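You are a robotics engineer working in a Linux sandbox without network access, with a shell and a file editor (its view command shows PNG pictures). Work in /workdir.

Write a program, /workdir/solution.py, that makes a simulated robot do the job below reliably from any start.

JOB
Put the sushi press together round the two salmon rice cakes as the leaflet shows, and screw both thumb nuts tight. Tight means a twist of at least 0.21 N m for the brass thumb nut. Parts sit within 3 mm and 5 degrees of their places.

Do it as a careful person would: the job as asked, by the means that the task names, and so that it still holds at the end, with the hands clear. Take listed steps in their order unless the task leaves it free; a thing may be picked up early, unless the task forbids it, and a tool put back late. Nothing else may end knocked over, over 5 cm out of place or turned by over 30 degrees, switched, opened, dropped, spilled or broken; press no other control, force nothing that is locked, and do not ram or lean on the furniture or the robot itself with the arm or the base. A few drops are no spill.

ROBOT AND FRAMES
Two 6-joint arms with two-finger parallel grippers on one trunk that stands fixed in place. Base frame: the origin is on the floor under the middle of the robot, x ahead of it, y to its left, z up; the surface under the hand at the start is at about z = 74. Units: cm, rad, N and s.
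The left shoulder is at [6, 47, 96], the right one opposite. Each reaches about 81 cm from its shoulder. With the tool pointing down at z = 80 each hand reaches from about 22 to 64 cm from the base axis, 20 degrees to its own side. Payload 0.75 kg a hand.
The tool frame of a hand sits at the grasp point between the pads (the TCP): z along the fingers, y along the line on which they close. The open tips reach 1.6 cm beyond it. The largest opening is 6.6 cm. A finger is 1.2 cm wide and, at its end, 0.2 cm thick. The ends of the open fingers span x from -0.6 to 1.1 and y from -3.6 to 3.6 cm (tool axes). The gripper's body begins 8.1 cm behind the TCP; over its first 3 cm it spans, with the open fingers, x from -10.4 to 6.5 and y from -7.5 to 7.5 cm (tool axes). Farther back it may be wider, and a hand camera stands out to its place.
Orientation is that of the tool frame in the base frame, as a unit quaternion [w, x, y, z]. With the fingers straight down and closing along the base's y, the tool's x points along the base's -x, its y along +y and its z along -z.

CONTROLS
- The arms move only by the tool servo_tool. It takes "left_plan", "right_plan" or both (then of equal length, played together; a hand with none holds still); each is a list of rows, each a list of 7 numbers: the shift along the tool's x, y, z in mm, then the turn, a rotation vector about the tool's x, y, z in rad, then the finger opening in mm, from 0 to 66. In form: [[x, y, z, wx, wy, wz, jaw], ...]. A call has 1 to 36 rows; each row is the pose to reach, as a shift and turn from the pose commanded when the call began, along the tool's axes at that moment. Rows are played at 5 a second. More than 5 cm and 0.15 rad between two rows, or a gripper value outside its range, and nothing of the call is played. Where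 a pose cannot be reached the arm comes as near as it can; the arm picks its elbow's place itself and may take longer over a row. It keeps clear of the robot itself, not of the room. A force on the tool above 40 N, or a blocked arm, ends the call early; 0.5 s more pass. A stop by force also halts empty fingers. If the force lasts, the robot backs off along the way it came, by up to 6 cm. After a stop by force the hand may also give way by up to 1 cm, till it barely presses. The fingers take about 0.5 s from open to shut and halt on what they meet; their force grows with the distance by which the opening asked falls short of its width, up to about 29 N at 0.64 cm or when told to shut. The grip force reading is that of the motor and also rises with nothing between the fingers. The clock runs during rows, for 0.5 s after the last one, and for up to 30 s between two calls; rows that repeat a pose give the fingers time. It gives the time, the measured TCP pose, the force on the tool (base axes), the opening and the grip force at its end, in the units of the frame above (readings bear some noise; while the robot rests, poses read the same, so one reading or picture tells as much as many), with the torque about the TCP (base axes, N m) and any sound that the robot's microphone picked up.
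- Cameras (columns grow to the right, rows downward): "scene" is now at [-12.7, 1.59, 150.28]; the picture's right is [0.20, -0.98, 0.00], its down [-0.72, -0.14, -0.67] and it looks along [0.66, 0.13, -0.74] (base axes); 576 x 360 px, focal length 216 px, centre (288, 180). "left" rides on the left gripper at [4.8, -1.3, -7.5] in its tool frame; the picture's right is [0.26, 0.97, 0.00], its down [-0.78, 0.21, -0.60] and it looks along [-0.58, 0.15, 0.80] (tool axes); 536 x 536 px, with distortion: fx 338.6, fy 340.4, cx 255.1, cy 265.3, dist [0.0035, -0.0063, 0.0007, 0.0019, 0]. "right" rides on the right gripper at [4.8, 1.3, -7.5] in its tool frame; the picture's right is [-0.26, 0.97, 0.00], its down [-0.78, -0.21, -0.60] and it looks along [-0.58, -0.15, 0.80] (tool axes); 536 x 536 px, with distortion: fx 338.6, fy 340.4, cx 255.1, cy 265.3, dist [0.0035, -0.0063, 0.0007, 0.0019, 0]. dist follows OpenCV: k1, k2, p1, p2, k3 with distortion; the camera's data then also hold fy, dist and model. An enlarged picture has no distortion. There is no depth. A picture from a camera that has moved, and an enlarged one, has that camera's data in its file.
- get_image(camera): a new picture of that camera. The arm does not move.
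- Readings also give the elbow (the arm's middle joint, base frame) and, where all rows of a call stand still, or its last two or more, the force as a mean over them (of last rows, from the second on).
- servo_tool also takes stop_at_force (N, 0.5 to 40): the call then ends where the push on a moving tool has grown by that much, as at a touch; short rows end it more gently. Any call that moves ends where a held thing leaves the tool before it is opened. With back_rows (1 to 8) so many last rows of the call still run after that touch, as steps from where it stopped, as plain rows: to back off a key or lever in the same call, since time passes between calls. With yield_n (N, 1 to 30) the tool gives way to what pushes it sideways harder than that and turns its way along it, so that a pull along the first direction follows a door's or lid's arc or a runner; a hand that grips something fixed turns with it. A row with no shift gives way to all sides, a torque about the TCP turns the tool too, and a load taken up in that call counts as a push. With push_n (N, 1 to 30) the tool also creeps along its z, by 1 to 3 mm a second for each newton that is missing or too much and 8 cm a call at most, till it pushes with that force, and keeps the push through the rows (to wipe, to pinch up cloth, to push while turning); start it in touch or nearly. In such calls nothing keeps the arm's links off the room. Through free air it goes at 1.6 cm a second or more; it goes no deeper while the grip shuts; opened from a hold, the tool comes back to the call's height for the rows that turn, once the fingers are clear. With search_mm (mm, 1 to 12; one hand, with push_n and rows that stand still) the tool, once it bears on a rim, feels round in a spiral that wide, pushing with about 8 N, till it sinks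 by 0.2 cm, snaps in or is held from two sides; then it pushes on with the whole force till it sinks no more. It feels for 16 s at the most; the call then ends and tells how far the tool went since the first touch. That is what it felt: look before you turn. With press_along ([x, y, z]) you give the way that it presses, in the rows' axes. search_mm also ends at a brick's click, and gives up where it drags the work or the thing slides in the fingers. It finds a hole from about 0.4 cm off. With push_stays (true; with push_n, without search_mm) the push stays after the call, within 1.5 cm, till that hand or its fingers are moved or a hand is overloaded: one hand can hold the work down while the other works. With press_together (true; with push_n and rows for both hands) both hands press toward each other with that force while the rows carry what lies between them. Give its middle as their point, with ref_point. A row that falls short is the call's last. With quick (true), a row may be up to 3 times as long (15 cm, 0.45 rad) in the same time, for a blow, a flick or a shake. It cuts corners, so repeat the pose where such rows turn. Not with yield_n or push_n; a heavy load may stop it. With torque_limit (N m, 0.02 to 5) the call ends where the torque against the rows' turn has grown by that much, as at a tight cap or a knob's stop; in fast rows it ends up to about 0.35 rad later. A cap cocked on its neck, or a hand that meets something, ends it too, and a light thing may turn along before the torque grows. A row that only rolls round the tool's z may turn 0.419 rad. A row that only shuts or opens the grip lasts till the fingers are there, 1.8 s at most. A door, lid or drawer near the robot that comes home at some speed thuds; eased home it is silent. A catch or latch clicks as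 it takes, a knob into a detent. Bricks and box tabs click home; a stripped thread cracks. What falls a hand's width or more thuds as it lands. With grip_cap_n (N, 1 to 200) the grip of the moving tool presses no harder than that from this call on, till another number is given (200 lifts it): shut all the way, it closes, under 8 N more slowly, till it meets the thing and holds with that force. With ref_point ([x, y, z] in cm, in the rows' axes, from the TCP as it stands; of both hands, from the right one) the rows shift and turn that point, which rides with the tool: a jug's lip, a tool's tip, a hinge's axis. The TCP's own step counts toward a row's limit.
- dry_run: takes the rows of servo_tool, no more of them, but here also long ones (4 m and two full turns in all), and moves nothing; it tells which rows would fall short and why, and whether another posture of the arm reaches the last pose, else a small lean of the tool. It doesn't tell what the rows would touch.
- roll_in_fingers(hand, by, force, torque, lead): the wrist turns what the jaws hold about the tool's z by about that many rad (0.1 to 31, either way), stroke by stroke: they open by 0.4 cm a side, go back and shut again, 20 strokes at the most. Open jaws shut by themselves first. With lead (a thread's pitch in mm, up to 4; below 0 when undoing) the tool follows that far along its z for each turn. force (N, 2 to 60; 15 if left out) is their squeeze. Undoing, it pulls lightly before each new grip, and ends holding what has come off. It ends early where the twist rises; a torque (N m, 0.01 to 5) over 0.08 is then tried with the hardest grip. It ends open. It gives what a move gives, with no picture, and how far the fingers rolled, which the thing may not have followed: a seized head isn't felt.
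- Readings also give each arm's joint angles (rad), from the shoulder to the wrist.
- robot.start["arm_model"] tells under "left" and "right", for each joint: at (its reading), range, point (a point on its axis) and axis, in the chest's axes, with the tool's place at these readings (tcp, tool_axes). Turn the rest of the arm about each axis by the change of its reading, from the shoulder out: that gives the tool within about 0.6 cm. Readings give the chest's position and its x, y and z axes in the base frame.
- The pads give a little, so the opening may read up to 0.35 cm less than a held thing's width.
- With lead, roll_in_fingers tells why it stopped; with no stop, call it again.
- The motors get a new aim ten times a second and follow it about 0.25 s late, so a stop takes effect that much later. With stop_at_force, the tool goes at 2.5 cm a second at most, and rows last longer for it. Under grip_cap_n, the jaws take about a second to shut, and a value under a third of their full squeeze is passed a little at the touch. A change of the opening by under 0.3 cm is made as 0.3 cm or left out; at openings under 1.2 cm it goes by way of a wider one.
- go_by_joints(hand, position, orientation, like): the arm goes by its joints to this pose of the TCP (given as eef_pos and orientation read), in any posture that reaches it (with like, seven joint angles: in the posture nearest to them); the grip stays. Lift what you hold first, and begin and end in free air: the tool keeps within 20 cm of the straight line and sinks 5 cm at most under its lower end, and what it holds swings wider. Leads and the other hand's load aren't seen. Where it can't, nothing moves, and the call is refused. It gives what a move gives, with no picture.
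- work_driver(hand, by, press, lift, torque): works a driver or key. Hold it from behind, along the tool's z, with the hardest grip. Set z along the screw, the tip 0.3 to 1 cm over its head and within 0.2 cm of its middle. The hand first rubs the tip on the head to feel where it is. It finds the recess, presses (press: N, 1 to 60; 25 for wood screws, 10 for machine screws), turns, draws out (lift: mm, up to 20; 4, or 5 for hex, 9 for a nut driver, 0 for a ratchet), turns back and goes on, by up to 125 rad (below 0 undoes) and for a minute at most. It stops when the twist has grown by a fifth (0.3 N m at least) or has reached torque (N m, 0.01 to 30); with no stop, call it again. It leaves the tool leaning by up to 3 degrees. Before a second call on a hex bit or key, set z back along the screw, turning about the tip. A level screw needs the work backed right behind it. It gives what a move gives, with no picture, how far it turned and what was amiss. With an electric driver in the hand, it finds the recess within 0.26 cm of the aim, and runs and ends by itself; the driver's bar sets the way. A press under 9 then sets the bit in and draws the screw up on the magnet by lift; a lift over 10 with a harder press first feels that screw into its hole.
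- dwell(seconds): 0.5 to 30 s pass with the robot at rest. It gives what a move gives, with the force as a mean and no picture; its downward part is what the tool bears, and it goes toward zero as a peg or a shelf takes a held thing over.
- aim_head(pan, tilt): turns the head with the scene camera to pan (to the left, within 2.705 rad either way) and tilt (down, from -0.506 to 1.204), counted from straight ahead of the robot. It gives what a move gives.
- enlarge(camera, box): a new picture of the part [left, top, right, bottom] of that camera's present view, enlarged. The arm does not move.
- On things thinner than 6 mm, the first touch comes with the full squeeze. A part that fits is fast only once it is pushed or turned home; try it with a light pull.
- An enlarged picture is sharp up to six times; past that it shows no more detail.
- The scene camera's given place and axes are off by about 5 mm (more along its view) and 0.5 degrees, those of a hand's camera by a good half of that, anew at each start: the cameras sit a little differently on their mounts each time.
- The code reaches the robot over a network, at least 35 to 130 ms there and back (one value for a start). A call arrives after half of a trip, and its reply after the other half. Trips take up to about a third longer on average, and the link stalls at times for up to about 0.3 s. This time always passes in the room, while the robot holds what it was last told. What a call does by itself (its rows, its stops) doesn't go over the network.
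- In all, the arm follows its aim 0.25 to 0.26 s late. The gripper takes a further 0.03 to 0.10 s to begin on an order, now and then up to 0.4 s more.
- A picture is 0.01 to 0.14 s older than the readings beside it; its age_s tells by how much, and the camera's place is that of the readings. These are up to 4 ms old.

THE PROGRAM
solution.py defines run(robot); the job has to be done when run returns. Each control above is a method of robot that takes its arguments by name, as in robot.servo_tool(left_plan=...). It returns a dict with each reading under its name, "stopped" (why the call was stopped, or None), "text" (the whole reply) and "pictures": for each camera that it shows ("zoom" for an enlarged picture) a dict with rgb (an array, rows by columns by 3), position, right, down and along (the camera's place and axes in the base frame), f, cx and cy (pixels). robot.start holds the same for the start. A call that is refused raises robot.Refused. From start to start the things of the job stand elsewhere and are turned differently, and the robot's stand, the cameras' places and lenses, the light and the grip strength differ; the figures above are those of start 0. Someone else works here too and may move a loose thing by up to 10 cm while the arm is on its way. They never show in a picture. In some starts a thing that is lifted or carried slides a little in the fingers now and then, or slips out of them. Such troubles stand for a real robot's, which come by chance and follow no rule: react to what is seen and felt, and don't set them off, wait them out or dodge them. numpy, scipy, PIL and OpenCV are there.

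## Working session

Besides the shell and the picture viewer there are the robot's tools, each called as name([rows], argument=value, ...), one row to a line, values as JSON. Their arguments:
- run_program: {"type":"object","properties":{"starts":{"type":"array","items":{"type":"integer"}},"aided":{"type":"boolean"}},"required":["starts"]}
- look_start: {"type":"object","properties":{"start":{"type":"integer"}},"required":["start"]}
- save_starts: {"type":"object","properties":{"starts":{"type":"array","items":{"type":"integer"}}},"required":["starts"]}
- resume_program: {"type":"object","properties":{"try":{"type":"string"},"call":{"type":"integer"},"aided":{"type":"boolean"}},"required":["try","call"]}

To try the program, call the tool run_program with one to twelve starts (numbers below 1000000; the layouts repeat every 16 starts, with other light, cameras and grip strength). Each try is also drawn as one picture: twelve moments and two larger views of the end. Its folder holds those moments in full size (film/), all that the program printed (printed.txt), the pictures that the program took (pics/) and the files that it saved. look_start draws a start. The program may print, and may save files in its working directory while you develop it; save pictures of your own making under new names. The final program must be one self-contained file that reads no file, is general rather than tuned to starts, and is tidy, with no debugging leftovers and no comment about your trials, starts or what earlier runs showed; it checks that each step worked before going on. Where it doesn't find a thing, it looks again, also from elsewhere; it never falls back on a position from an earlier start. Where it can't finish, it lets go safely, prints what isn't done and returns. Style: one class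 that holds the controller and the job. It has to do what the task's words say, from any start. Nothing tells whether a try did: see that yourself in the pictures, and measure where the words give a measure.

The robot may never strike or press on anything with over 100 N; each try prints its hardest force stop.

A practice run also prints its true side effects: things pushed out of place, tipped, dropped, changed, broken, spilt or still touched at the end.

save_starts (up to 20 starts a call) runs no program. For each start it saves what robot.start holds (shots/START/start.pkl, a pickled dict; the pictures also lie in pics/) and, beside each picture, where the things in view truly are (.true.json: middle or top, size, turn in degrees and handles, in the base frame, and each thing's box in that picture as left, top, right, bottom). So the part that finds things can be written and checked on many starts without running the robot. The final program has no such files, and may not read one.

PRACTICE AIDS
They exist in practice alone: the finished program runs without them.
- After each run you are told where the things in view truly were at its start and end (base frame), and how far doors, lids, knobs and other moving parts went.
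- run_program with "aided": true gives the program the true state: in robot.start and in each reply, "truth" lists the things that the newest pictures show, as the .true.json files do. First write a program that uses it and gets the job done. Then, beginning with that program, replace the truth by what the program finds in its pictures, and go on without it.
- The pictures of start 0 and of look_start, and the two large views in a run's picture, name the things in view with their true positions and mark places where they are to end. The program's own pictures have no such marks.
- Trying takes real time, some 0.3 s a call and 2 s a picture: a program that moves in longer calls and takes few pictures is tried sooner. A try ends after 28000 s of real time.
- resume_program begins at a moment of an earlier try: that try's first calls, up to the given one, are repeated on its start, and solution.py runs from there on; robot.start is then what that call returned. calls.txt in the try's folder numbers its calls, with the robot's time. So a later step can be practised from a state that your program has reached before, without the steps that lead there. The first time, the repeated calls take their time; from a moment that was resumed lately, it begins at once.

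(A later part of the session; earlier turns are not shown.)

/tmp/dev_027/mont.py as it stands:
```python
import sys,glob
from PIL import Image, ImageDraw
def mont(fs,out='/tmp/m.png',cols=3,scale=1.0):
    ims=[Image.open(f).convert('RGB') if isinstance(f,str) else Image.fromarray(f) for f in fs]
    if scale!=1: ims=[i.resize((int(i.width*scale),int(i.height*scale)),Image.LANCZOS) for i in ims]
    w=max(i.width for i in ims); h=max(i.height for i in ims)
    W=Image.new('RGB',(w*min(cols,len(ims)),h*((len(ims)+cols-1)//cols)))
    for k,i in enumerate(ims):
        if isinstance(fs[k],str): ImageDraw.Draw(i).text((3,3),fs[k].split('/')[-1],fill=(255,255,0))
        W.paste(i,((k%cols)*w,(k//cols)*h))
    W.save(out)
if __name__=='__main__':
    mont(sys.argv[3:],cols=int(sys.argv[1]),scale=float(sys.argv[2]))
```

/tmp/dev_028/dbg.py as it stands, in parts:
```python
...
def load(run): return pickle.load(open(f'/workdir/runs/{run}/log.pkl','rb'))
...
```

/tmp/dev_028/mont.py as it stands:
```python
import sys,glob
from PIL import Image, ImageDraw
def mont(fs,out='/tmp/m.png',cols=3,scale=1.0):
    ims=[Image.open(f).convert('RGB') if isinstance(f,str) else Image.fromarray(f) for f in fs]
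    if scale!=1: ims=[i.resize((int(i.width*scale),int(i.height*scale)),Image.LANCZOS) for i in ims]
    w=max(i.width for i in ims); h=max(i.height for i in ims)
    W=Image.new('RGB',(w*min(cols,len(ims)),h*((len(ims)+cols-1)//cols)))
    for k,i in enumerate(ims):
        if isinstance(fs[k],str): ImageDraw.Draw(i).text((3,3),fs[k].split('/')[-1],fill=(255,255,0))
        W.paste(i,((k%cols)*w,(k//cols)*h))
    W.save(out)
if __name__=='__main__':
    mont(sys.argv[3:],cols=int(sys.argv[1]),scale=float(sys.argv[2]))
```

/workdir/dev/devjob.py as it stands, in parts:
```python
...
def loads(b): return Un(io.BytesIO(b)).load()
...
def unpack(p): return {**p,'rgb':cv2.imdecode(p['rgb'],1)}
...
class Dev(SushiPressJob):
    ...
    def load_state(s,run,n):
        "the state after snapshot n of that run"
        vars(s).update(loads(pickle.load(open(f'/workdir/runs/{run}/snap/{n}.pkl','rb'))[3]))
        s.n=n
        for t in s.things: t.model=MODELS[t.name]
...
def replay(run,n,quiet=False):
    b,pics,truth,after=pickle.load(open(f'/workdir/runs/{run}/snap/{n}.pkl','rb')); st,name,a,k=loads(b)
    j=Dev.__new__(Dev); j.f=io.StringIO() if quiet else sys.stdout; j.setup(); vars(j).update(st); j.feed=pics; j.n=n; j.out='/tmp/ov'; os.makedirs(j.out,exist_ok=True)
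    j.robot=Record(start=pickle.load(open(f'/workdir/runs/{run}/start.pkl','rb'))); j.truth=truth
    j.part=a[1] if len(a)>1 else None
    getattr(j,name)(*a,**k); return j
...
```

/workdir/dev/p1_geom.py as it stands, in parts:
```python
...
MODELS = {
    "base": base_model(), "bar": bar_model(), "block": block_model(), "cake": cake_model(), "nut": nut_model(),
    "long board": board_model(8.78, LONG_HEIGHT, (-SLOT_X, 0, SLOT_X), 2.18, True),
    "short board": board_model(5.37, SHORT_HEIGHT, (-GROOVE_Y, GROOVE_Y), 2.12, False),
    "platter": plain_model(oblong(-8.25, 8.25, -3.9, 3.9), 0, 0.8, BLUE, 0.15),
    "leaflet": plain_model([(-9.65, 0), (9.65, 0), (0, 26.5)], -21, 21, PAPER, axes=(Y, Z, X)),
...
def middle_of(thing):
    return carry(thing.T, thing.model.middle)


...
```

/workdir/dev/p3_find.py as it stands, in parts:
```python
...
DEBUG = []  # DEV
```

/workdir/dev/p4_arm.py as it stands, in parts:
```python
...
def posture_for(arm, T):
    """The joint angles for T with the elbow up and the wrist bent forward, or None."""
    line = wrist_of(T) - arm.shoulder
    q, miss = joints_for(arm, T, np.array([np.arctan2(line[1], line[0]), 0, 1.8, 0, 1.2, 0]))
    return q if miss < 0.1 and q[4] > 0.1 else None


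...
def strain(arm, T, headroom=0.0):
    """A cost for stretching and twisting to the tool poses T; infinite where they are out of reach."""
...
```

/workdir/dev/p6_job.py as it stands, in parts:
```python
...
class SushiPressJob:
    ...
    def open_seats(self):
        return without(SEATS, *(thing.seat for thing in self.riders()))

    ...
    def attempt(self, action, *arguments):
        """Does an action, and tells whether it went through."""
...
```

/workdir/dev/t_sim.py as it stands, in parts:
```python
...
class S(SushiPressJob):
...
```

```bash
cd /workdir; awk '{n=substr($1,2)+0; if(n>=935 && n<=975) print}' runs/029_start35/notes.txt | cut -c1-220 | tail -50; echo; awk '{n=substr($1,2)+0; if(n>=768 && n<=780) print}' runs/029_start35/notes.txt | cut -c1-220; echo;  awk '{n=substr($1,2)+0; if(n>=458 && n<=476) print}' runs/029_start34/notes.txt | cut -c1-220; echo;  awk '{n=substr($1,2)+0; if(n>=155 && n<=172) print}' runs/029_start34/notes.txt | cut -c1-220
```

```text
[937 t=1370 w=1059] turn 1.779 2.69 -0.01
[938 t=1372 w=1060]    mv l 6 want [ 0.02 -0.04 -0.01] err [-0.03  0.04 -0.  ] [ 0.  -0.  -0.2] F [-4.  4.  2.]
[938 t=1372 w=1060] turn 1.508 2.69 -0.013
[939 t=1374 w=1061]    mv l 6 want [ 0.03 -0.04 -0.01] err [-0.02  0.02  0.01] [-0.   0.  -0.1] F [-4.  4.  1.]
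[939 t=1374 w=1061] turn 1.238 2.69 0.013
[940 t=1376 w=1063]    mv l 6 want [ 0.02 -0.04 -0.01] err [ 0.01  0.02 -0.01] [ 0.2 -0.  -0. ] F [-5.  6.  0.]
[940 t=1376 w=1063] turn 0.971 2.69 0.007
[941 t=1377 w=1064]    mv l 6 want [ 0.02 -0.05 -0.01] err [-0.01  0.05  0.  ] [ 0.   0.3 -0. ] F [-4.  6.  1.]
[941 t=1377 w=1064] turn 0.699 2.69 -0.009
[942 t=1379 w=1065]    mv l 6 want [ 0.02 -0.05 -0.01] err [-0.    0.03 -0.  ] [ 0.1 -0.  -0.1] F [-4.  8.  1.]
[942 t=1379 w=1065] turn 0.432 2.69 -0.025
[943 t=1381 w=1067]    mv l 6 want [ 0.01 -0.05 -0.01] err [ 0.02  0.03 -0.  ] [-0.   0.1  0.4] F [-4.  3.  2.]
[943 t=1381 w=1067] turn 0.169 2.69 0.017
[944 t=1383 w=1068]    mv l 6 want [ 0.01 -0.06 -0.01] err [0.03 0.04 0.  ] [ 0.  -0.1  0.1] F [-2.  5.  5.]
[944 t=1383 w=1068] turn -0.095 2.69 0.044
[945 t=1385 w=1069]    mv l 5 want [-0.   -0.07 -0.01] err [ 0.03  0.05 -0.03] [ 0.3 -0.  -0.1] F [0. 1. 6.]
[945 t=1385 w=1069] turn -0.359 2.69 0.004
[946 t=1386 w=1071]    mv l 6 want [-0.01 -0.08 -0.01] err [0.   0.06 0.01] [ 0.  -0.2 -0.1] F [-1.  2. -4.]
[946 t=1386 w=1071] turn -0.628 2.69 0.018
[947 t=1388 w=1072]    mv l 6 want [-0.01 -0.07 -0.01] err [ 0.01  0.08 -0.01] [ 0.  -0.   0.1] F [ 3. -1.  0.]
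[947 t=1388 w=1072] turn -0.896 2.69 -0.009
[948 t=1390 w=1073]    mv l 6 want [-0.01 -0.07 -0.01] err [ 0.01  0.07 -0.  ] [ 0.2  0.  -0.2] F [ 2. -1. -0.]
[948 t=1390 w=1073] turn -1.17 2.69 0.006
[949 t=1392 w=1075]    mv l 6 want [-0.01 -0.07 -0.01] err [-0.    0.09  0.01] [-0.2 -0.1 -0. ] F [ 2. -0. -2.]
[949 t=1392 w=1075] turn -1.443 2.69 0.029
[950 t=1394 w=1076]    mv l 6 want [-0.   -0.07 -0.01] err [0.01 0.06 0.  ] [0.2 0.2 0.2] F [ 1.  0. -1.]
[950 t=1394 w=1076] turn -1.715 2.69 0.023
[951 t=1396 w=1077]    mv l 6 want [-0.01 -0.07 -0.01] err [0.02 0.08 0.01] [-0.1  0.1  0.2] F [0. 0. 1.]
[951 t=1396 w=1077] turn -1.988 2.69 0.002
[952 t=1398 w=1078]    mv l 6 want [-0.01 -0.08 -0.01] err [0.05 0.06 0.01] [-0.  -0.1 -0.1] F [-1.  3.  2.]
[952 t=1398 w=1078] turn -2.264 2.69 0.052
[953 t=1399 w=1079]    mv l 5 want [-0.01 -0.09 -0.01] err [0.02 0.1  0.02] [0.1 0.  1.2] F [-4.  5.  1.]
[953 t=1399 w=1079] turn -2.505 2.69 0.207
[954 t=1401 w=1080]    mv l 4 want [ 0.   -0.04 -0.  ] err [ 0.02  0.03 -0.  ] [0.1 0.1 1. ] F [-4.  5.  0.]
[954 t=1401 w=1080] turn -2.593 2.69 0.275
[955 t=1402 w=1081]    mv l 4 want [ 0.   -0.01 -0.  ] err [0.02 0.02 0.01] [0.1 0.1 0.5] F [-3.  4.  1.]
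[955 t=1402 w=1081] turn -2.624 2.69 0.358
[957 t=1405 w=1082]    mv l 5 want [0. 0. 4.] err [-0.07 -0.03 -0.24] [-0.   0.2 -0.1] F [-0. -1. -2.]
[958 t=1412 w=1083]    mv r 28 want [-10.48 -48.76  -0.37] err [-0.08  0.12 -0.1 ] [0.  0.1 0.2] F [3. 0. 3.]
[959 t=1412 w=1084] TROUBLE the left hand has no clear way ['take_stock', 'park', 'travel']
[959 t=1412 w=1084] >> free_hand right
[960 t=1414 w=1084] >> free_hand left
[963 t=1419 w=1085]    mv l 5 want [-0.02  0.08  4.  ] err [-0.07  0.06 -0.14] [ 0.2  0.2 -0.1] F [ 0. -1. -3.]
[963 t=1419 w=1085] TROUBLE the left hand has no clear way ['park', 'travel']
[963 t=1419 w=1085] >> free_hand left
[966 t=1424 w=1086]    mv l 5 want [-0.02  0.09  4.  ] err [ 0.    0.11 -0.08] [ 0. -0.  0.] F [ 0. -0. -2.]
[966 t=1424 w=1087] TROUBLE the left hand has no clear way ['park', 'travel']
[966 t=1424 w=1087] >> free_hand left
[969 t=1428 w=1088]    mv l 5 want [-0.03  0.09  4.  ] err [-0.14  0.11 -0.05] [ 0.  -0.   0.1] F [-0. -1. -3.]
[969 t=1428 w=1088] TROUBLE the left hand has no clear way ['park', 'travel']

[769 t=1078 w=893]    mv r 39 want [-16.46 -57.98  23.55] err [ 0.25 -0.01  0.21] [-0.2 -0.4  0.1] F [ 4. -1.  1.]
[774 t=1078 w=900] scan 14 ca0.00 ca0.00 lo0.00 [('leaflet', [(0.23, 0), (0.2, 0), (0.19, 0), (0.09, 0)])]
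[774 t=1078 w=900] way nut ('left', np.float64(0.16150009904710885), 0.0)
[774 t=1078 w=900] >> fit_part  nut
[774 t=1078 w=900] >> take 
[774 t=1078 w=900] TROUBLE the left hand cannot reach ['fill', 'fit_part', 'take', 'approach', 'travel', 'move', 'follow', 'commands_for']
[774 t=1078 w=900] >> free_hand left
[775 t=1082 w=901] >> free_hand right
[780 t=1084 w=908] scan 14 ca0.00 ca0.00 lo0.00 [('leaflet', [(0.21, 0), (0.19, 0), (0.18, 0), (0.11, 0)])]
[780 t=1084 w=909] way nut ('left', np.float64(0.15937044458556884), 0.0)
[780 t=1084 w=909] >> fit_part  nut
[780 t=1084 w=909] >> take 

[458 t=664 w=1008] look l hand [ 0.    0.04 -0.05] [-0.1 -0.1 -0. ] part [0.09 0.   0.17] [0.2 0.4 0.1] 1.0 121 obs [0. 0. 0.] [0. 0. 0.] 
[459 t=665 w=1008]    mv l 3 want [0.  0.  1.5] err [-0.1  -0.   -0.49] [-0.   0.5 -0.1] F [ 1.  0. -3.]
[460 t=669 w=1010]    mv l 15 want [ -4.44 -13.76   7.99] err [-0.12 -0.08 -0.15] [-0.2  0.   0.2] F [-7.  4. -0.]
[460 t=669 w=1010] DROP short board [57.67 30.31 82.92]
[462 t=672 w=1011] grip left 0.0
[462 t=672 w=1011] LANDED [([64.6, 41.6, 76.1], -5.0, 0), ([63.9, 36.4, 76.1], 2.0, 0), ([65.6, 23.0, 76.1], -2.0, 0)]
[462 t=672 w=1011] TROUBLE practice drop of short board ['fill', 'fit_part']
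[462 t=672 w=1011] >> free_hand right
[463 t=673 w=1011] >> free_hand left
[464 t=675 w=1011] grip left 0.0
[466 t=678 w=1012]    mv l 5 want [-0.34 -0.64  3.93] err [-0.    0.07 -0.34] [0.3 0.5 0. ] F [ 2. -0. -4.]
[466 t=678 w=1012] TROUBLE the left hand cannot reach ['park', 'travel', 'move', 'follow', 'commands_for']
[466 t=678 w=1012] >> free_hand left
[469 t=682 w=1013]    mv l 5 want [-0.32 -0.65  3.93] err [-0.07  0.   -0.04] [-0.1  0.2  0. ] F [-7.  4. -2.]
[469 t=682 w=1013] TROUBLE the left hand cannot reach ['park', 'travel', 'move', 'follow', 'commands_for']
[469 t=682 w=1013] >> free_hand left
[471 t=686 w=1014] TROUBLE the left hand cannot reach ['move', 'follow', 'commands_for']

[155 t=282 w=659]    mv r 33 want [-13.06 -38.9    9.01] err [-0.09  0.03  0.08] [-0.1 -0.3 -0.1] F [ 2. -1.  2.]
[157 t=290 w=661]    mv l 32 want [-2.71 48.32 19.26] err [-0.1  -0.12  0.17] [ 0.  -0.6 -0.2] F [ 3. -0.  1.]
[162 t=291 w=671] scan 13  [('leaflet', [(0.37, 0), (0.2, 0), (0.2, 0), (0.18, 0)]), ('platter', [])]
[162 t=291 w=675] way long board None
[162 t=291 w=680] relay ('left', np.float64(11.3308894836022), array([52., 16., 74.]))
[162 t=291 w=680] >> put_down 
[162 t=291 w=680] >> take 
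[162 t=291 w=680] TROUBLE the left hand has no clear way ['fill', 'put_down', 'take', 'approach', 'travel']
[162 t=291 w=680] >> free_hand right
[163 t=297 w=681] >> free_hand left
[168 t=298 w=691] scan 13  [('leaflet', [(0.38, 0), (0.21, 0), (0.2, 0), (0.2, 0)]), ('platter', [])]
[168 t=298 w=694] way long board None
[168 t=298 w=698] relay ('left', np.float64(13.331350543170519), array([52., 16., 74.]))
[168 t=298 w=698] >> put_down 
[168 t=298 w=698] >> take 
[168 t=298 w=699] TROUBLE the left hand has no clear way ['fill', 'put_down', 'take', 'approach', 'travel']
[168 t=298 w=699] >> free_hand right
[169 t=304 w=700] >> free_hand left
```

```bash
cd /workdir; ls runs/030_start44 | head; grep -n "go_by_joints" runs/030_start44/calls.txt | cut -c1-120 | tail -22; cat runs/030_start44/printed.txt
```

```text
calls.txt
film
film.png
pics
printed.txt
solution.py
354:354 452.2 s go_by_joints
356:356 460.0 s go_by_joints
409:409 514.7 s go_by_joints
411:411 521.9 s go_by_joints
467:467 581.8 s go_by_joints
470:470 591.2 s go_by_joints
514:514 644.2 s go_by_joints
516:516 652.0 s go_by_joints
560:560 702.6 s go_by_joints
562:562 711.3 s go_by_joints
619:619 770.0 s go_by_joints
621:621 777.6 s go_by_joints
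656:656 825.1 s go_by_joints
701:701 875.8 s go_by_joints
703:703 882.0 s go_by_joints
833:833 1129.7 s go_by_joints
846:846 1149.3 s go_by_joints
882:882 1192.4 s go_by_joints
931:931 1246.2 s go_by_joints
933:933 1253.0 s go_by_joints
1068:1068 1510.7 s go_by_joints
1071:1071 1520.4 s go_by_joints
Trouble: the left hand has no clear way.
Trouble: the left hand has no clear way.
Trouble: the left hand has no clear way.
Trouble: the left hand has no clear way.
The press is together, and both nuts are tight.
```

```bash
cd /workdir; cat > dev/t_state.py <<'E'
"""loads the state after a snapshot into the kinematic stand-in"""
from t_sim import *
import devjob,glob
def state(run,n):
    run=glob.glob(f'/workdir/runs/{run}*')[0]
    j=S(Record(start=pickle.load(open(f'{run}/start.pkl','rb')),Refused=KeyError))
    b,pics,truth,after=pickle.load(open(f'{run}/snap/{n}.pkl','rb'))
    vars(j).update(devjob.loads(after)); j.truth=truth
    for t in j.things: t.model=MODELS[t.name]
    return j
E
cat > /tmp/a.py <<'E'
from t_state import *
import p6_job,p5_plan
orig=p5_plan.route
def route(arm,start,end,mover,fixed,margin=2.2):
    r=orig(arm,start,end,mover,fixed,margin)
    print('\nroute',arm.name,start[:3,3],end[:3,3],'z',end[:3,2],'q0',arm.q,'post',posture_for(arm,start),posture_for(arm,end),'strain',strain(arm,end),len(r))
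    return r
p6_job.route=route
for run,n in (('029_start34',162),('029_start35',774)):
    j=state(run,n); print(run,[t.name for t in j.things])
    j.attempt(j.fill,j.open_seats()[0])
E
dev/py /tmp/a.py 2>&1 | cut -c1-330
```

```text
029_start34 ['base', 'cake', 'cake', 'block', 'block', 'long board', 'short board', 'short board', 'short board', 'nut', 'nut', 'long board', 'bar']
[long board l c=11.3 90->0 w5.1+0.8 tool -22->68] 
route left [ 24.62  53.45 101.8 ] [34.59 27.42 84.69] z [ 0.38 -0.04 -0.92] q0 [-0.23 -0.48  2.16  0.    1.47 -0.24] post [-0.31 -0.55  2.22 -0.02  1.46 -0.2 ] None strain 2.7410886310000566 0
Trouble: the left hand has no clear way.
['put_down', 'put_down', 'take', 'take', 'approach', 'travel'] 029_start35 ['base', 'bar', 'cake', 'cake', 'block', 'block', 'long board', 'short board', 'short board', 'nut', 'nut', 'long board', 'platter', 'short board']
nut l 0.2+1.8; 
route left [ 24.79  52.84 102.17] [42.71  8.94 85.05] z [ 0.  0. -1.] q0 [-0.24 -0.49  2.17 -0.    1.47 -0.24] post [-0.28 -0.57  2.22 -0.02  1.45 -0.3 ] [0.8  0.73 1.16 0.   1.25 0.28] strain 0.03422333973658666 12
MISS(l 0.3 [0.77 0.96 0.14 0.   2.11 0.25]) MISS(l 10.9 [0.77 1.22 0.05 0.   2.26 0.25]) Trouble: cannot reach.
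['fit_part', 'fit_part', 'take', 'take', 'approach', 'travel', 'move', 'follow'] 
```

```bash
cd /workdir; cat > /tmp/a.py <<'E'
import devjob,sys
from devjob import *
for run,n in (('029_start41',219),('029_start40',449)):
    try: j=replay(run,n)
    except RuntimeError as e: print(e, p3_find.DEBUG); p3_find.DEBUG.clear()
    b,pics,truth,after=pickle.load(open(f'/workdir/runs/{run}/snap/{n}.pkl','rb'))
    st=loads(after); b0=loads(b)[0]
    for t,u in zip(st['things'],b0['things']): print(t.name,middle_of(u),middle_of(t),round(t.support,2),t.seen,getattr(t,'counts',''))
    print([(t['name'],t['centre'],t['yaw'],t['tilt']) for t in truth])
    cv2.imwrite(f'/tmp/s{n}.png',unpack(pics[2]['zoom'])['rgb'][...,::-1])
E
dev/py /tmp/a.py 2>&1 | cut -c1-1200; dev/py dev/mont.py 2 1 /tmp/s219.png /tmp/s449.png
```

```text
the base is not to be seen [('base', [])]
base [31.93  0.96 80.3 ] [31.93  0.93 80.3 ] 0.63 537.0 (np.float64(340.0), np.float64(537.0), np.float64(91.0), np.float64(186.0))
cake [ 40.63 -19.54  76.4 ] [ 40.63 -19.54  76.4 ] 0.99 72.0 (np.float64(71.0), np.float64(72.0), np.float64(36.0), np.float64(37.0))
cake [ 43.15 -27.23  76.4 ] [ 43.15 -27.21  76.4 ] 0.95 57.0 (np.float64(54.0), np.float64(57.0), np.float64(28.0), np.float64(31.0))
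block [ 54.24 -17.94  75.75] [ 54.24 -17.95  75.75] 0.99 98.0 (np.float64(97.0), np.float64(98.0), np.float64(52.0), np.float64(52.0))
block [ 55.7  -26.43  75.75] [ 55.7  -26.43  75.75] 0.88 99.0 (np.float64(87.0), np.float64(99.0), np.float64(48.0), np.float64(56.0))
short board [66.63 22.18 76.09] [66.61 22.18 76.09] 0.84 80.0 (np.float64(67.0), np.float64(80.0), np.float64(29.0), np.float64(36.0))
short board [51.67 30.57 76.09] [51.55 30.57 76.09] 0.96 98.0 (np.float64(94.0), np.float64(98.0), np.float64(37.0), np.float64(38.0))
short board [56.65 38.28 76.09] [56.6  38.28 76.09] 0.96 93.0 (np.float64(89.0), np.float64(93.0), np.float64(39.0), np.float64(42.0))
nut [ 68.92 -20.04  74.8 ] [ 68.91 -20.04  74.8 ] 1.0 30.0 (np.float64(30.0), np.float64(30.0), np.float64(16.0), np.float64(16.0))
nut [ 62.97 -17.15  74.8 ] [ 62.97 -17.14  74.8 ] 1.0 34.0 (np.float64(34.0), np.float64(34.0), np.float64(17.0), np.float64(17.0))
bar [56.12 47.9  74.79] [56.1  47.9  74.79] 1.0 133.0 (np.float64(133.0), np.float64(133.0), np.float64(22.0), np.float64(22.0))
leaflet [85.9  -0.01 87.25] [85.9  -0.01 87.25] 0.9 254.0 (np.float64(228.0), np.float64(254.0), np.float64(66.0), np.float64(75.0))
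long board [40.21 22.13 74.6 ] [40.2  22.13 74.6 ] 0.93 196.0 (np.float64(182.0), np.float64(196.0), np.float64(62.0), np.float64(71.0))
[('sushi press base', [31.7, 1.6, 80.3], -91.0, 0), ('long slotted board', [30.8, 1.7, 77.0], -91.0, 90), ('salmon rice cake', [40.5, -18.7, 76.4], -67.0, 0), ('pressing block', [54.0, -17.0, 75.8], -98.0, 0), ('long slotted board', [39.8, 22.9, 74.6], -79.0, 90), ('salmon rice cake', [43.0, -26.2, 76.4], -74.0, 0), ('pressing block', [55.5, -25.4, 75.8], -79.0, 0), ('short slotted board', [56.1, 39.1, 76.1], -1.0, 0), ('short slotted board', [66.3, 23.1, 76.1], 3.0, 0), ('short slotted board', [51.1, 31.4, 76.1], -11.0, 0), ('clamp bar', [55.5, 48.7, 74.8], 0.0, 0), ('brass thumb nut', [62.7, -16.1, 74.8], 113.0, 0), ('brass thumb nut', [68.7, -18.9, 74.8], 64.0, 0), ('blue oblong platter', [41.7, -22.4, 74.4], -71.0, 0)]
the base is not to be seen [('base', [])]
leaflet [83.43  5.98 87.25] [83.43  5.98 87.25] 0.9 259.0 (np.float64(232.0), np.float64(259.0), np.float64(69.0), np.float64(80.0))
base [34.   4.  80.3] [33.85  3.8  80.3 ] 0.58 530.0 (np.float64(308.0), np.float64(530.0), np.float64(107.0), np.float64(173.0))
cake [46.46 -1.41 77.95] [46.24 -1.76 77.95] 0.0 47.0 (np.float64(0.0), np.float64(47.0), np.float64(0.0), np.float64(21.0))
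cake [ 35.78 -14.71  76.4 ] [ 35.82 -14.55  76.4 ] 0.0 74.0 (np.float64(0.0), np.float64(74.0), np.float64(0.0), np.float64(34.0))
block [ 56.11 -15.42  75.75] [ 56.17 -15.47  75.75] 0.94 94.0 (np.float64(88.0), np.float64(94.0), np.float64(50.0), np.float64(51.0))
block [ 48.07 -17.79  75.75] [ 48.07 -17.77  75.75] 0.96 101.0 (np.float64(97.0), np.float64(101.0), np.float64(52.0), np.float64(56.0))
long board [42.7   1.08 78.14] [42.51  0.78 78.14] 0.0 233.0 (np.float64(0.0), np.float64(233.0), np.float64(0.0), np.float64(70.0))
short board [67.07 31.6  76.09] [67.06 31.6  76.09] 0.91 82.0 (np.float64(75.0), np.float64(82.0), np.float64(30.0), np.float64(35.0))
short board [65.77 39.07 76.09] [65.78 39.07 76.09] 0.88 86.0 (np.float64(76.0), np.float64(86.0), np.float64(32.0), np.float64(37.0))
short board [61.2  26.54 76.09] [61.2  26.54 76.09] 0.88 85.0 (np.float64(75.0), np.float64(85.0), np.float64(30.0), np.float64(36.0))
nut [ 65.13 -16.38  74.8 ] [ 65.14 -16.37  74.8 ] 0.97 36.0 (np.float64(35.0), np.float64(36.0), np.float64(16.0), np.float64(17.0))
nut [ 73.95 -22.32  74.8 ] [ 73.95 -22.36  74.8 ] 1.0 31.0 (np.float64(31.0), np.float64(31.0), np.float64(15.0), np.float64(15.0))
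bar [56.23 52.19 74.79] [56.23 52.19 74.79] 0.99 109.0 (np.float64(108.0), np.float64(109.0), np.float64(21.0), np.float64(21.0))
long board [48.97  2.38 78.14] [48.8   2.01 78.14] 0.0 206.0 (np.float64(0.0), np.float64(206.0), np.float64(0.0), np.float64(72.0))
[('sushi press base', [32.1, 3.4, 80.3], -80.0, 0), ('long slotted board', [28.9, 2.8, 78.2], -80.0, 0), ('salmon rice cake', [32.6, 0.2, 78.0], -170.0, 0), ('pressing block', [46.0, -18.2, 75.8], -89.0, 0), ('long slotted board', [35.2, 3.9, 78.2], 100.0, 0), ('salmon rice cake', [26.7, -15.5, 76.4], -63.0, 0), ('pressing block', [54.1, -16.0, 75.8], -116.0, 0), ('short slotted board', [64.2, 38.3, 76.1], -10.0, 0), ('short slotted board', [65.4, 30.8, 76.1], -6.0, 0), ('short slotted board', [59.6, 25.8, 76.1], 3.0, 0), ('clamp bar', [54.8, 51.4, 74.8], 0.0, 0), ('brass thumb nut', [63.0, -16.9, 74.8], 90.0, 0), ('brass thumb nut', [71.7, -22.9, 74.8], 53.0, 0)]
```

View /tmp/m.png

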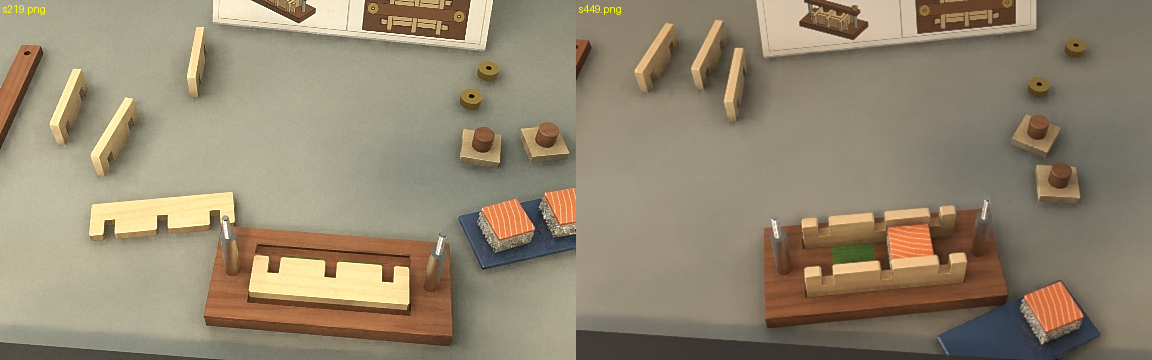

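```bash
cd /workdir; grep -n "TROUBLE\|TEXT" runs/029_start43/notes.txt | cut -c1-260; n=$(grep "TROUBLE.*force" runs/029_start43/notes.txt | head -1 | sed 's/^\[\([0-9]*\).*/\1/'); awk -v a=$n '{n=substr($1,2)+0; if(n>=a-22 && n<=a+8) print}' runs/029_start43/notes.txt | cut -c1-200; awk '{n=substr($1,2)+0; if(n>=1212 && n<=1242) print}' runs/029_start37/notes.txt | cut -c1-200
```

```text
2:[1 t=2 w=1] TEXT go_by_joints 
6:[11 t=27 w=78] TEXT servo_tool left joints allow a turn about the tool's z of: [1.92, -4.014]
31:[37 t=58 w=95] TEXT servo_tool left joints allow a turn about the tool's z of: [2.967, -3.142] | stops so far: 1, the hardest at 40 N | stopped in row 1 (left hand): the force on the tool passed its limit at 40 N (the readings are from after the stop); the 
32:[37 t=58 w=95] TROUBLE stopped in row 1 (left hand): the force on the tool passed its limit at 40 N (the readings are from after the stop); the commanded pose is now the measured one ['put_down', 'set_down', 'let_go', 'set_jaw', 'send']
34:[38 t=59 w=95] TEXT servo_tool right joints allow a turn about the tool's z of: [3.316, -2.793] | stops so far: 1, the hardest at 40 N
36:[39 t=61 w=96] TEXT servo_tool left joints allow a turn about the tool's z of: [2.967, -3.142] | stops so far: 1, the hardest at 40 N
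39:[43 t=69 w=98] TEXT go_by_joints stops so far: 1, the hardest at 40 N
59:[67 t=109 w=124] TEXT servo_tool left joints allow a turn about the tool's z of: [4.363, -1.745] | right joints allow a turn about the tool's z of: [1.396, -4.538] | stops so far: 1, the hardest at 40 N
90:[97 t=159 w=152] TROUBLE practice drop of long board ['fill', 'fit_part']
413:[475 t=640 w=529] TROUBLE practice drop of short board ['fill', 'fit_part']
888:[1022 t=1456 w=1028] TEXT servo_tool right joints allow a turn about the tool's z of: [2.618, -3.491] | heard: thud | stops so far: 1, the hardest at 40 N
891:[1023 t=1457 w=1029] TROUBLE practice drop of nut ['fill', 'fit_part']
[16 t=32 w=82]    mv l 6 want [-0.01 -0.05 -3.54] err [ 0.03  0.05 -0.01] [-0.1  0.2 -0. ] F [ 0. -0.  2.]
[16 t=32 w=82] >> lower left 
[17 t=33 w=82]    mv l 1 want [-0.03 -0.05 -0.3 ] err [ 0.07 -0.03 -0.07] [ 0.  -0.2  0.2] F [ 1. -1.  2.]
[18 t=34 w=82]    mv l 1 want [-0.07  0.03 -0.11] err [-0.13  0.01 -0.1 ] [ 0.2 -0.1 -0.4] F [ 1. -1.  1.]
[19 t=36 w=83] grip left 2.9
[20 t=37 w=83] grip left 2.9
[22 t=37 w=85] look l hand [0.01 0.06 0.  ] [-0.  0. -0.] part [0.01 0.02 0.01] [-0.1 -0.  -0.1] 1.0 257 obs [0.03 0.06 0.  ] [ 0.   0.  -0.2] 
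[23 t=39 w=86]    mv l 3 want [0.  0.  1.5] err [-0.1   0.07 -0.36] [ 0.1  0.4 -0.1] F [ 3. -3. -3.]
[25 t=49 w=90]    mv l 43 want [ 4.69 42.61  1.37] err [-0.04  0.1   0.02] [0.2 0.  0.3] F [1. 1. 1.]
[27 t=49 w=91] look l hand [-0.05  0.3   0.02] [ 0.2 -0.3  0.3] part [ 0.04  0.   -0.01] [-0.2 -0.1 -0. ] 1.0 222 obs [0. 0. 0.] [0. 0. 0.] 
[27 t=49 w=91] >> lower left 
[28 t=50 w=92]    mv l 1 want [ 0.06 -0.4  -0.3 ] err [-0.04 -0.05 -0.1 ] [-0.2  0.2 -0.4] F [-4.  0. -0.]
[29 t=51 w=92]    mv l 1 want [ 0.04  0.05 -0.3 ] err [-0.04 -0.1  -0.05] [-0.2  0.3  0.3] F [-0. -0.  1.]
[30 t=52 w=92]    mv l 1 want [ 0.04  0.1  -0.3 ] err [ 0.06  0.03 -0.06] [ 0.3 -0.3 -0.2] F [ 0. -0.  1.]
[31 t=53 w=93]    mv l 1 want [-0.06 -0.03 -0.3 ] err [-0.09 -0.05 -0.07] [-0.2  0.2 -0.4] F [-4. -0.  1.]
[32 t=53 w=93]    mv l 1 want [ 0.09  0.05 -0.3 ] err [-0.02  0.01 -0.09] [-0.1  0.2 -0. ] F [-2. -1.  1.]
[33 t=54 w=93]    mv l 1 want [ 0.02 -0.01 -0.3 ] err [ 0.05  0.11 -0.12] [ 0.2 -0.1  0.3] F [-1.  0.  1.]
[34 t=55 w=94]    mv l 1 want [-0.05 -0.11 -0.3 ] err [0.04 0.11 0.21] [ 0.  -0.4  0.2] F [-0.  0. 11.]
[35 t=56 w=94]    mv l 1 want [-0.04 -0.11 -0.3 ] err [0.06 0.12 0.28] [-0.1 -0.3  0.2] F [-9. -1. 17.]
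[36 t=57 w=94]    mv l 1 want [-0.06 -0.12 -0.3 ] err [0.08 0.12 0.28] [-0.1 -0.   0.2] F [-11.   0.  20.]
[37 t=58 w=95] TEXT servo_tool left joints allow a turn about the tool's z of: [2.967, -3.142] | stops so far: 1, the hardest at 40 N | stopped in row 1 (left hand): the force on the tool passed its l
[37 t=58 w=95] TROUBLE stopped in row 1 (left hand): the force on the tool passed its limit at 40 N (the readings are from after the stop); the commanded pose is now the measured one ['put_down', 'set
[37 t=58 w=95] >> free_hand right
[38 t=59 w=95] TEXT servo_tool right joints allow a turn about the tool's z of: [3.316, -2.793] | stops so far: 1, the hardest at 40 N
[38 t=59 w=95] >> free_hand left
[39 t=61 w=96] TEXT servo_tool left joints allow a turn about the tool's z of: [2.967, -3.142] | stops so far: 1, the hardest at 40 N
[41 t=64 w=96]    mv l 5 want [ 0.03 -0.01  4.  ] err [0.24 0.03 0.48] [ 0.1 -0.7 -0.1] F [ 0.  0. -3.]
[42 t=68 w=98]    mv l 20 want [-22.34  -0.15  22.06] err [-0.   -0.15  0.5 ] [ 0.3 -1.6 -0.1] F [3. 0. 0.]
[43 t=69 w=98] TEXT go_by_joints stops so far: 1, the hardest at 40 N
[1212 t=1845 w=1959] look r hand [-0.24 -0.05 -0.22] [ 0.   0.1 -0.1] part [ 0.06 -0.13 -0.02] [ 2.   1.  -1.5] 0.89 36 obs [0. 0. 0.] [0. 0. 0.] 
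[1212 t=1845 w=1959] >> lower right 
[1213 t=1847 w=1959]    mv r 1 want [ 0.25  0.18 -0.3 ] err [-0.01  0.23 -0.24] [0.3 0.4 0.1] F [-1. -1.  2.]
[1214 t=1848 w=1959]    mv r 1 want [ 0.01 -0.23 -0.3 ] err [-0.11 -0.04 -0.11] [-0.2  0.   0.1] F [-0.  0.  0.]
[1215 t=1848 w=1960]    mv r 1 want [ 0.11  0.04 -0.3 ] err [-0.06  0.06 -0.21] [ 0.1  0.2 -0.2] F [-4. -3.  1.]
[1216 t=1849 w=1960]    mv r 1 want [ 0.06 -0.06 -0.3 ] err [-0.19 -0.1  -0.23] [ 0.   0.2 -0.5] F [-4. -2.  2.]
[1217 t=1850 w=1960]    mv r 1 want [ 0.19  0.1  -0.3 ] err [ 0.2  -0.05  0.17] [-0.2 -0.4  0.2] F [-6. -2.  6.]
[1218 t=1851 w=1961]    mv r 1 want [-0.2   0.05 -0.3 ] err [ 0.22 -0.04  0.29] [-0.2 -0.4  0.2] F [-1. -1.  7.]
[1219 t=1852 w=1961]    mv r 1 want [-0.22  0.04 -0.3 ] err [ 0.22 -0.03  0.29] [-0.2 -0.4  0.3] F [3. 1. 9.]
[1221 t=1854 w=1962]    mv r 2 want [ 0.17  0.49 -0.06] err [-0.   -0.39  0.13] [ 0.1 -0.  -0.9] F [-6. -5.  7.]
[1222 t=1856 w=1962]    mv r 2 want [-0.08  0.89  0.18] err [ 0.05  0.35 -0.  ] [0.4 0.1 0.4] F [-2. -2. -1.]
[1223 t=1857 w=1962]    mv r 2 want [-0.19  0.49  0.53] err [-0.1   0.08 -0.36] [0.1 0.3 0.2] F [ 1.  0. -4.]
[1224 t=1858 w=1963]    mv r 4 want [-0.18  1.61  1.4 ] err [-0.05  0.07 -0.25] [0.1 0.2 0.1] F [ 0. -0. -2.]
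[1225 t=1864 w=1964]    mv r 27 want [-29.24 -12.46  23.99] err [-0.14  0.02  0.13] [-0.3 -0.4 -0.4] F [ 2. -0.  1.]
[1230 t=1865 w=1967] scan 14 ca0.00 ca0.00 lo0.00 [('leaflet', [(0.29, 0), (0.25, 0), (0.23, 0), (0.2, 0)])]
[1230 t=1865 w=1967] way nut None
[1230 t=1865 w=1968] relay ('right', np.float64(4.00430085944981), array([ 56., -44.,  74.]))
[1230 t=1865 w=1968] >> put_down 
[1230 t=1865 w=1968] >> take 
[1231 t=1874 w=1970]    mv r 23 want [ 28.95  -0.19 -18.84] err [-0.15 -0.05 -0.1 ] [-0.2  0.2 -0. ] F [ 1. -0.  2.]
[1232 t=1874 w=1971] look r hand [-0.07  0.09  0.07] [ 0. -0.  0.] 
[1233 t=1875 w=1971]    mv r 4 want [ 1.31  2.9  -4.13] err [-0.09  0.08 -0.1 ] [-0.2  0.6  0.2] F [-4.  2.  2.]
[1234 t=1875 w=1972] look r hand [-0.05 -0.03  0.04] [-0.  -0.  -0.2] nu0.7
[1236 t=1879 w=1972]    mv r 5 want [ 0.16  2.54 -2.29] err [-0.03 -0.11  0.09] [-0.3  0.2 -0. ] F [-0. -2.  4.]
[1236 t=1879 w=1972] >> lower right 
[1237 t=1880 w=1973]    mv r 1 want [ 0.04  0.48 -0.3 ] err [-0.01 -0.53  0.28] [ 0.4  0.3 -0.9] F [-2. -3.  9.]
[1238 t=1881 w=1973]    mv r 1 want [ 0.01  0.53 -0.3 ] err [ 0.01 -0.53  0.28] [ 0.3  0.2 -1. ] F [-9. -3. 16.]
[1238 t=1881 w=1973] TROUBLE the fingers met something above the nut ['fill', 'put_down', 'take']
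[1238 t=1881 w=1973] >> free_hand left
[1239 t=1882 w=1973] >> free_hand right
[1242 t=1887 w=1974]    mv r 5 want [-0.08 -2.98  2.67] err [-0.12 -0.17 -0.35] [-0.2  0.2  0.2] F [ 3.  0. -3.]
```

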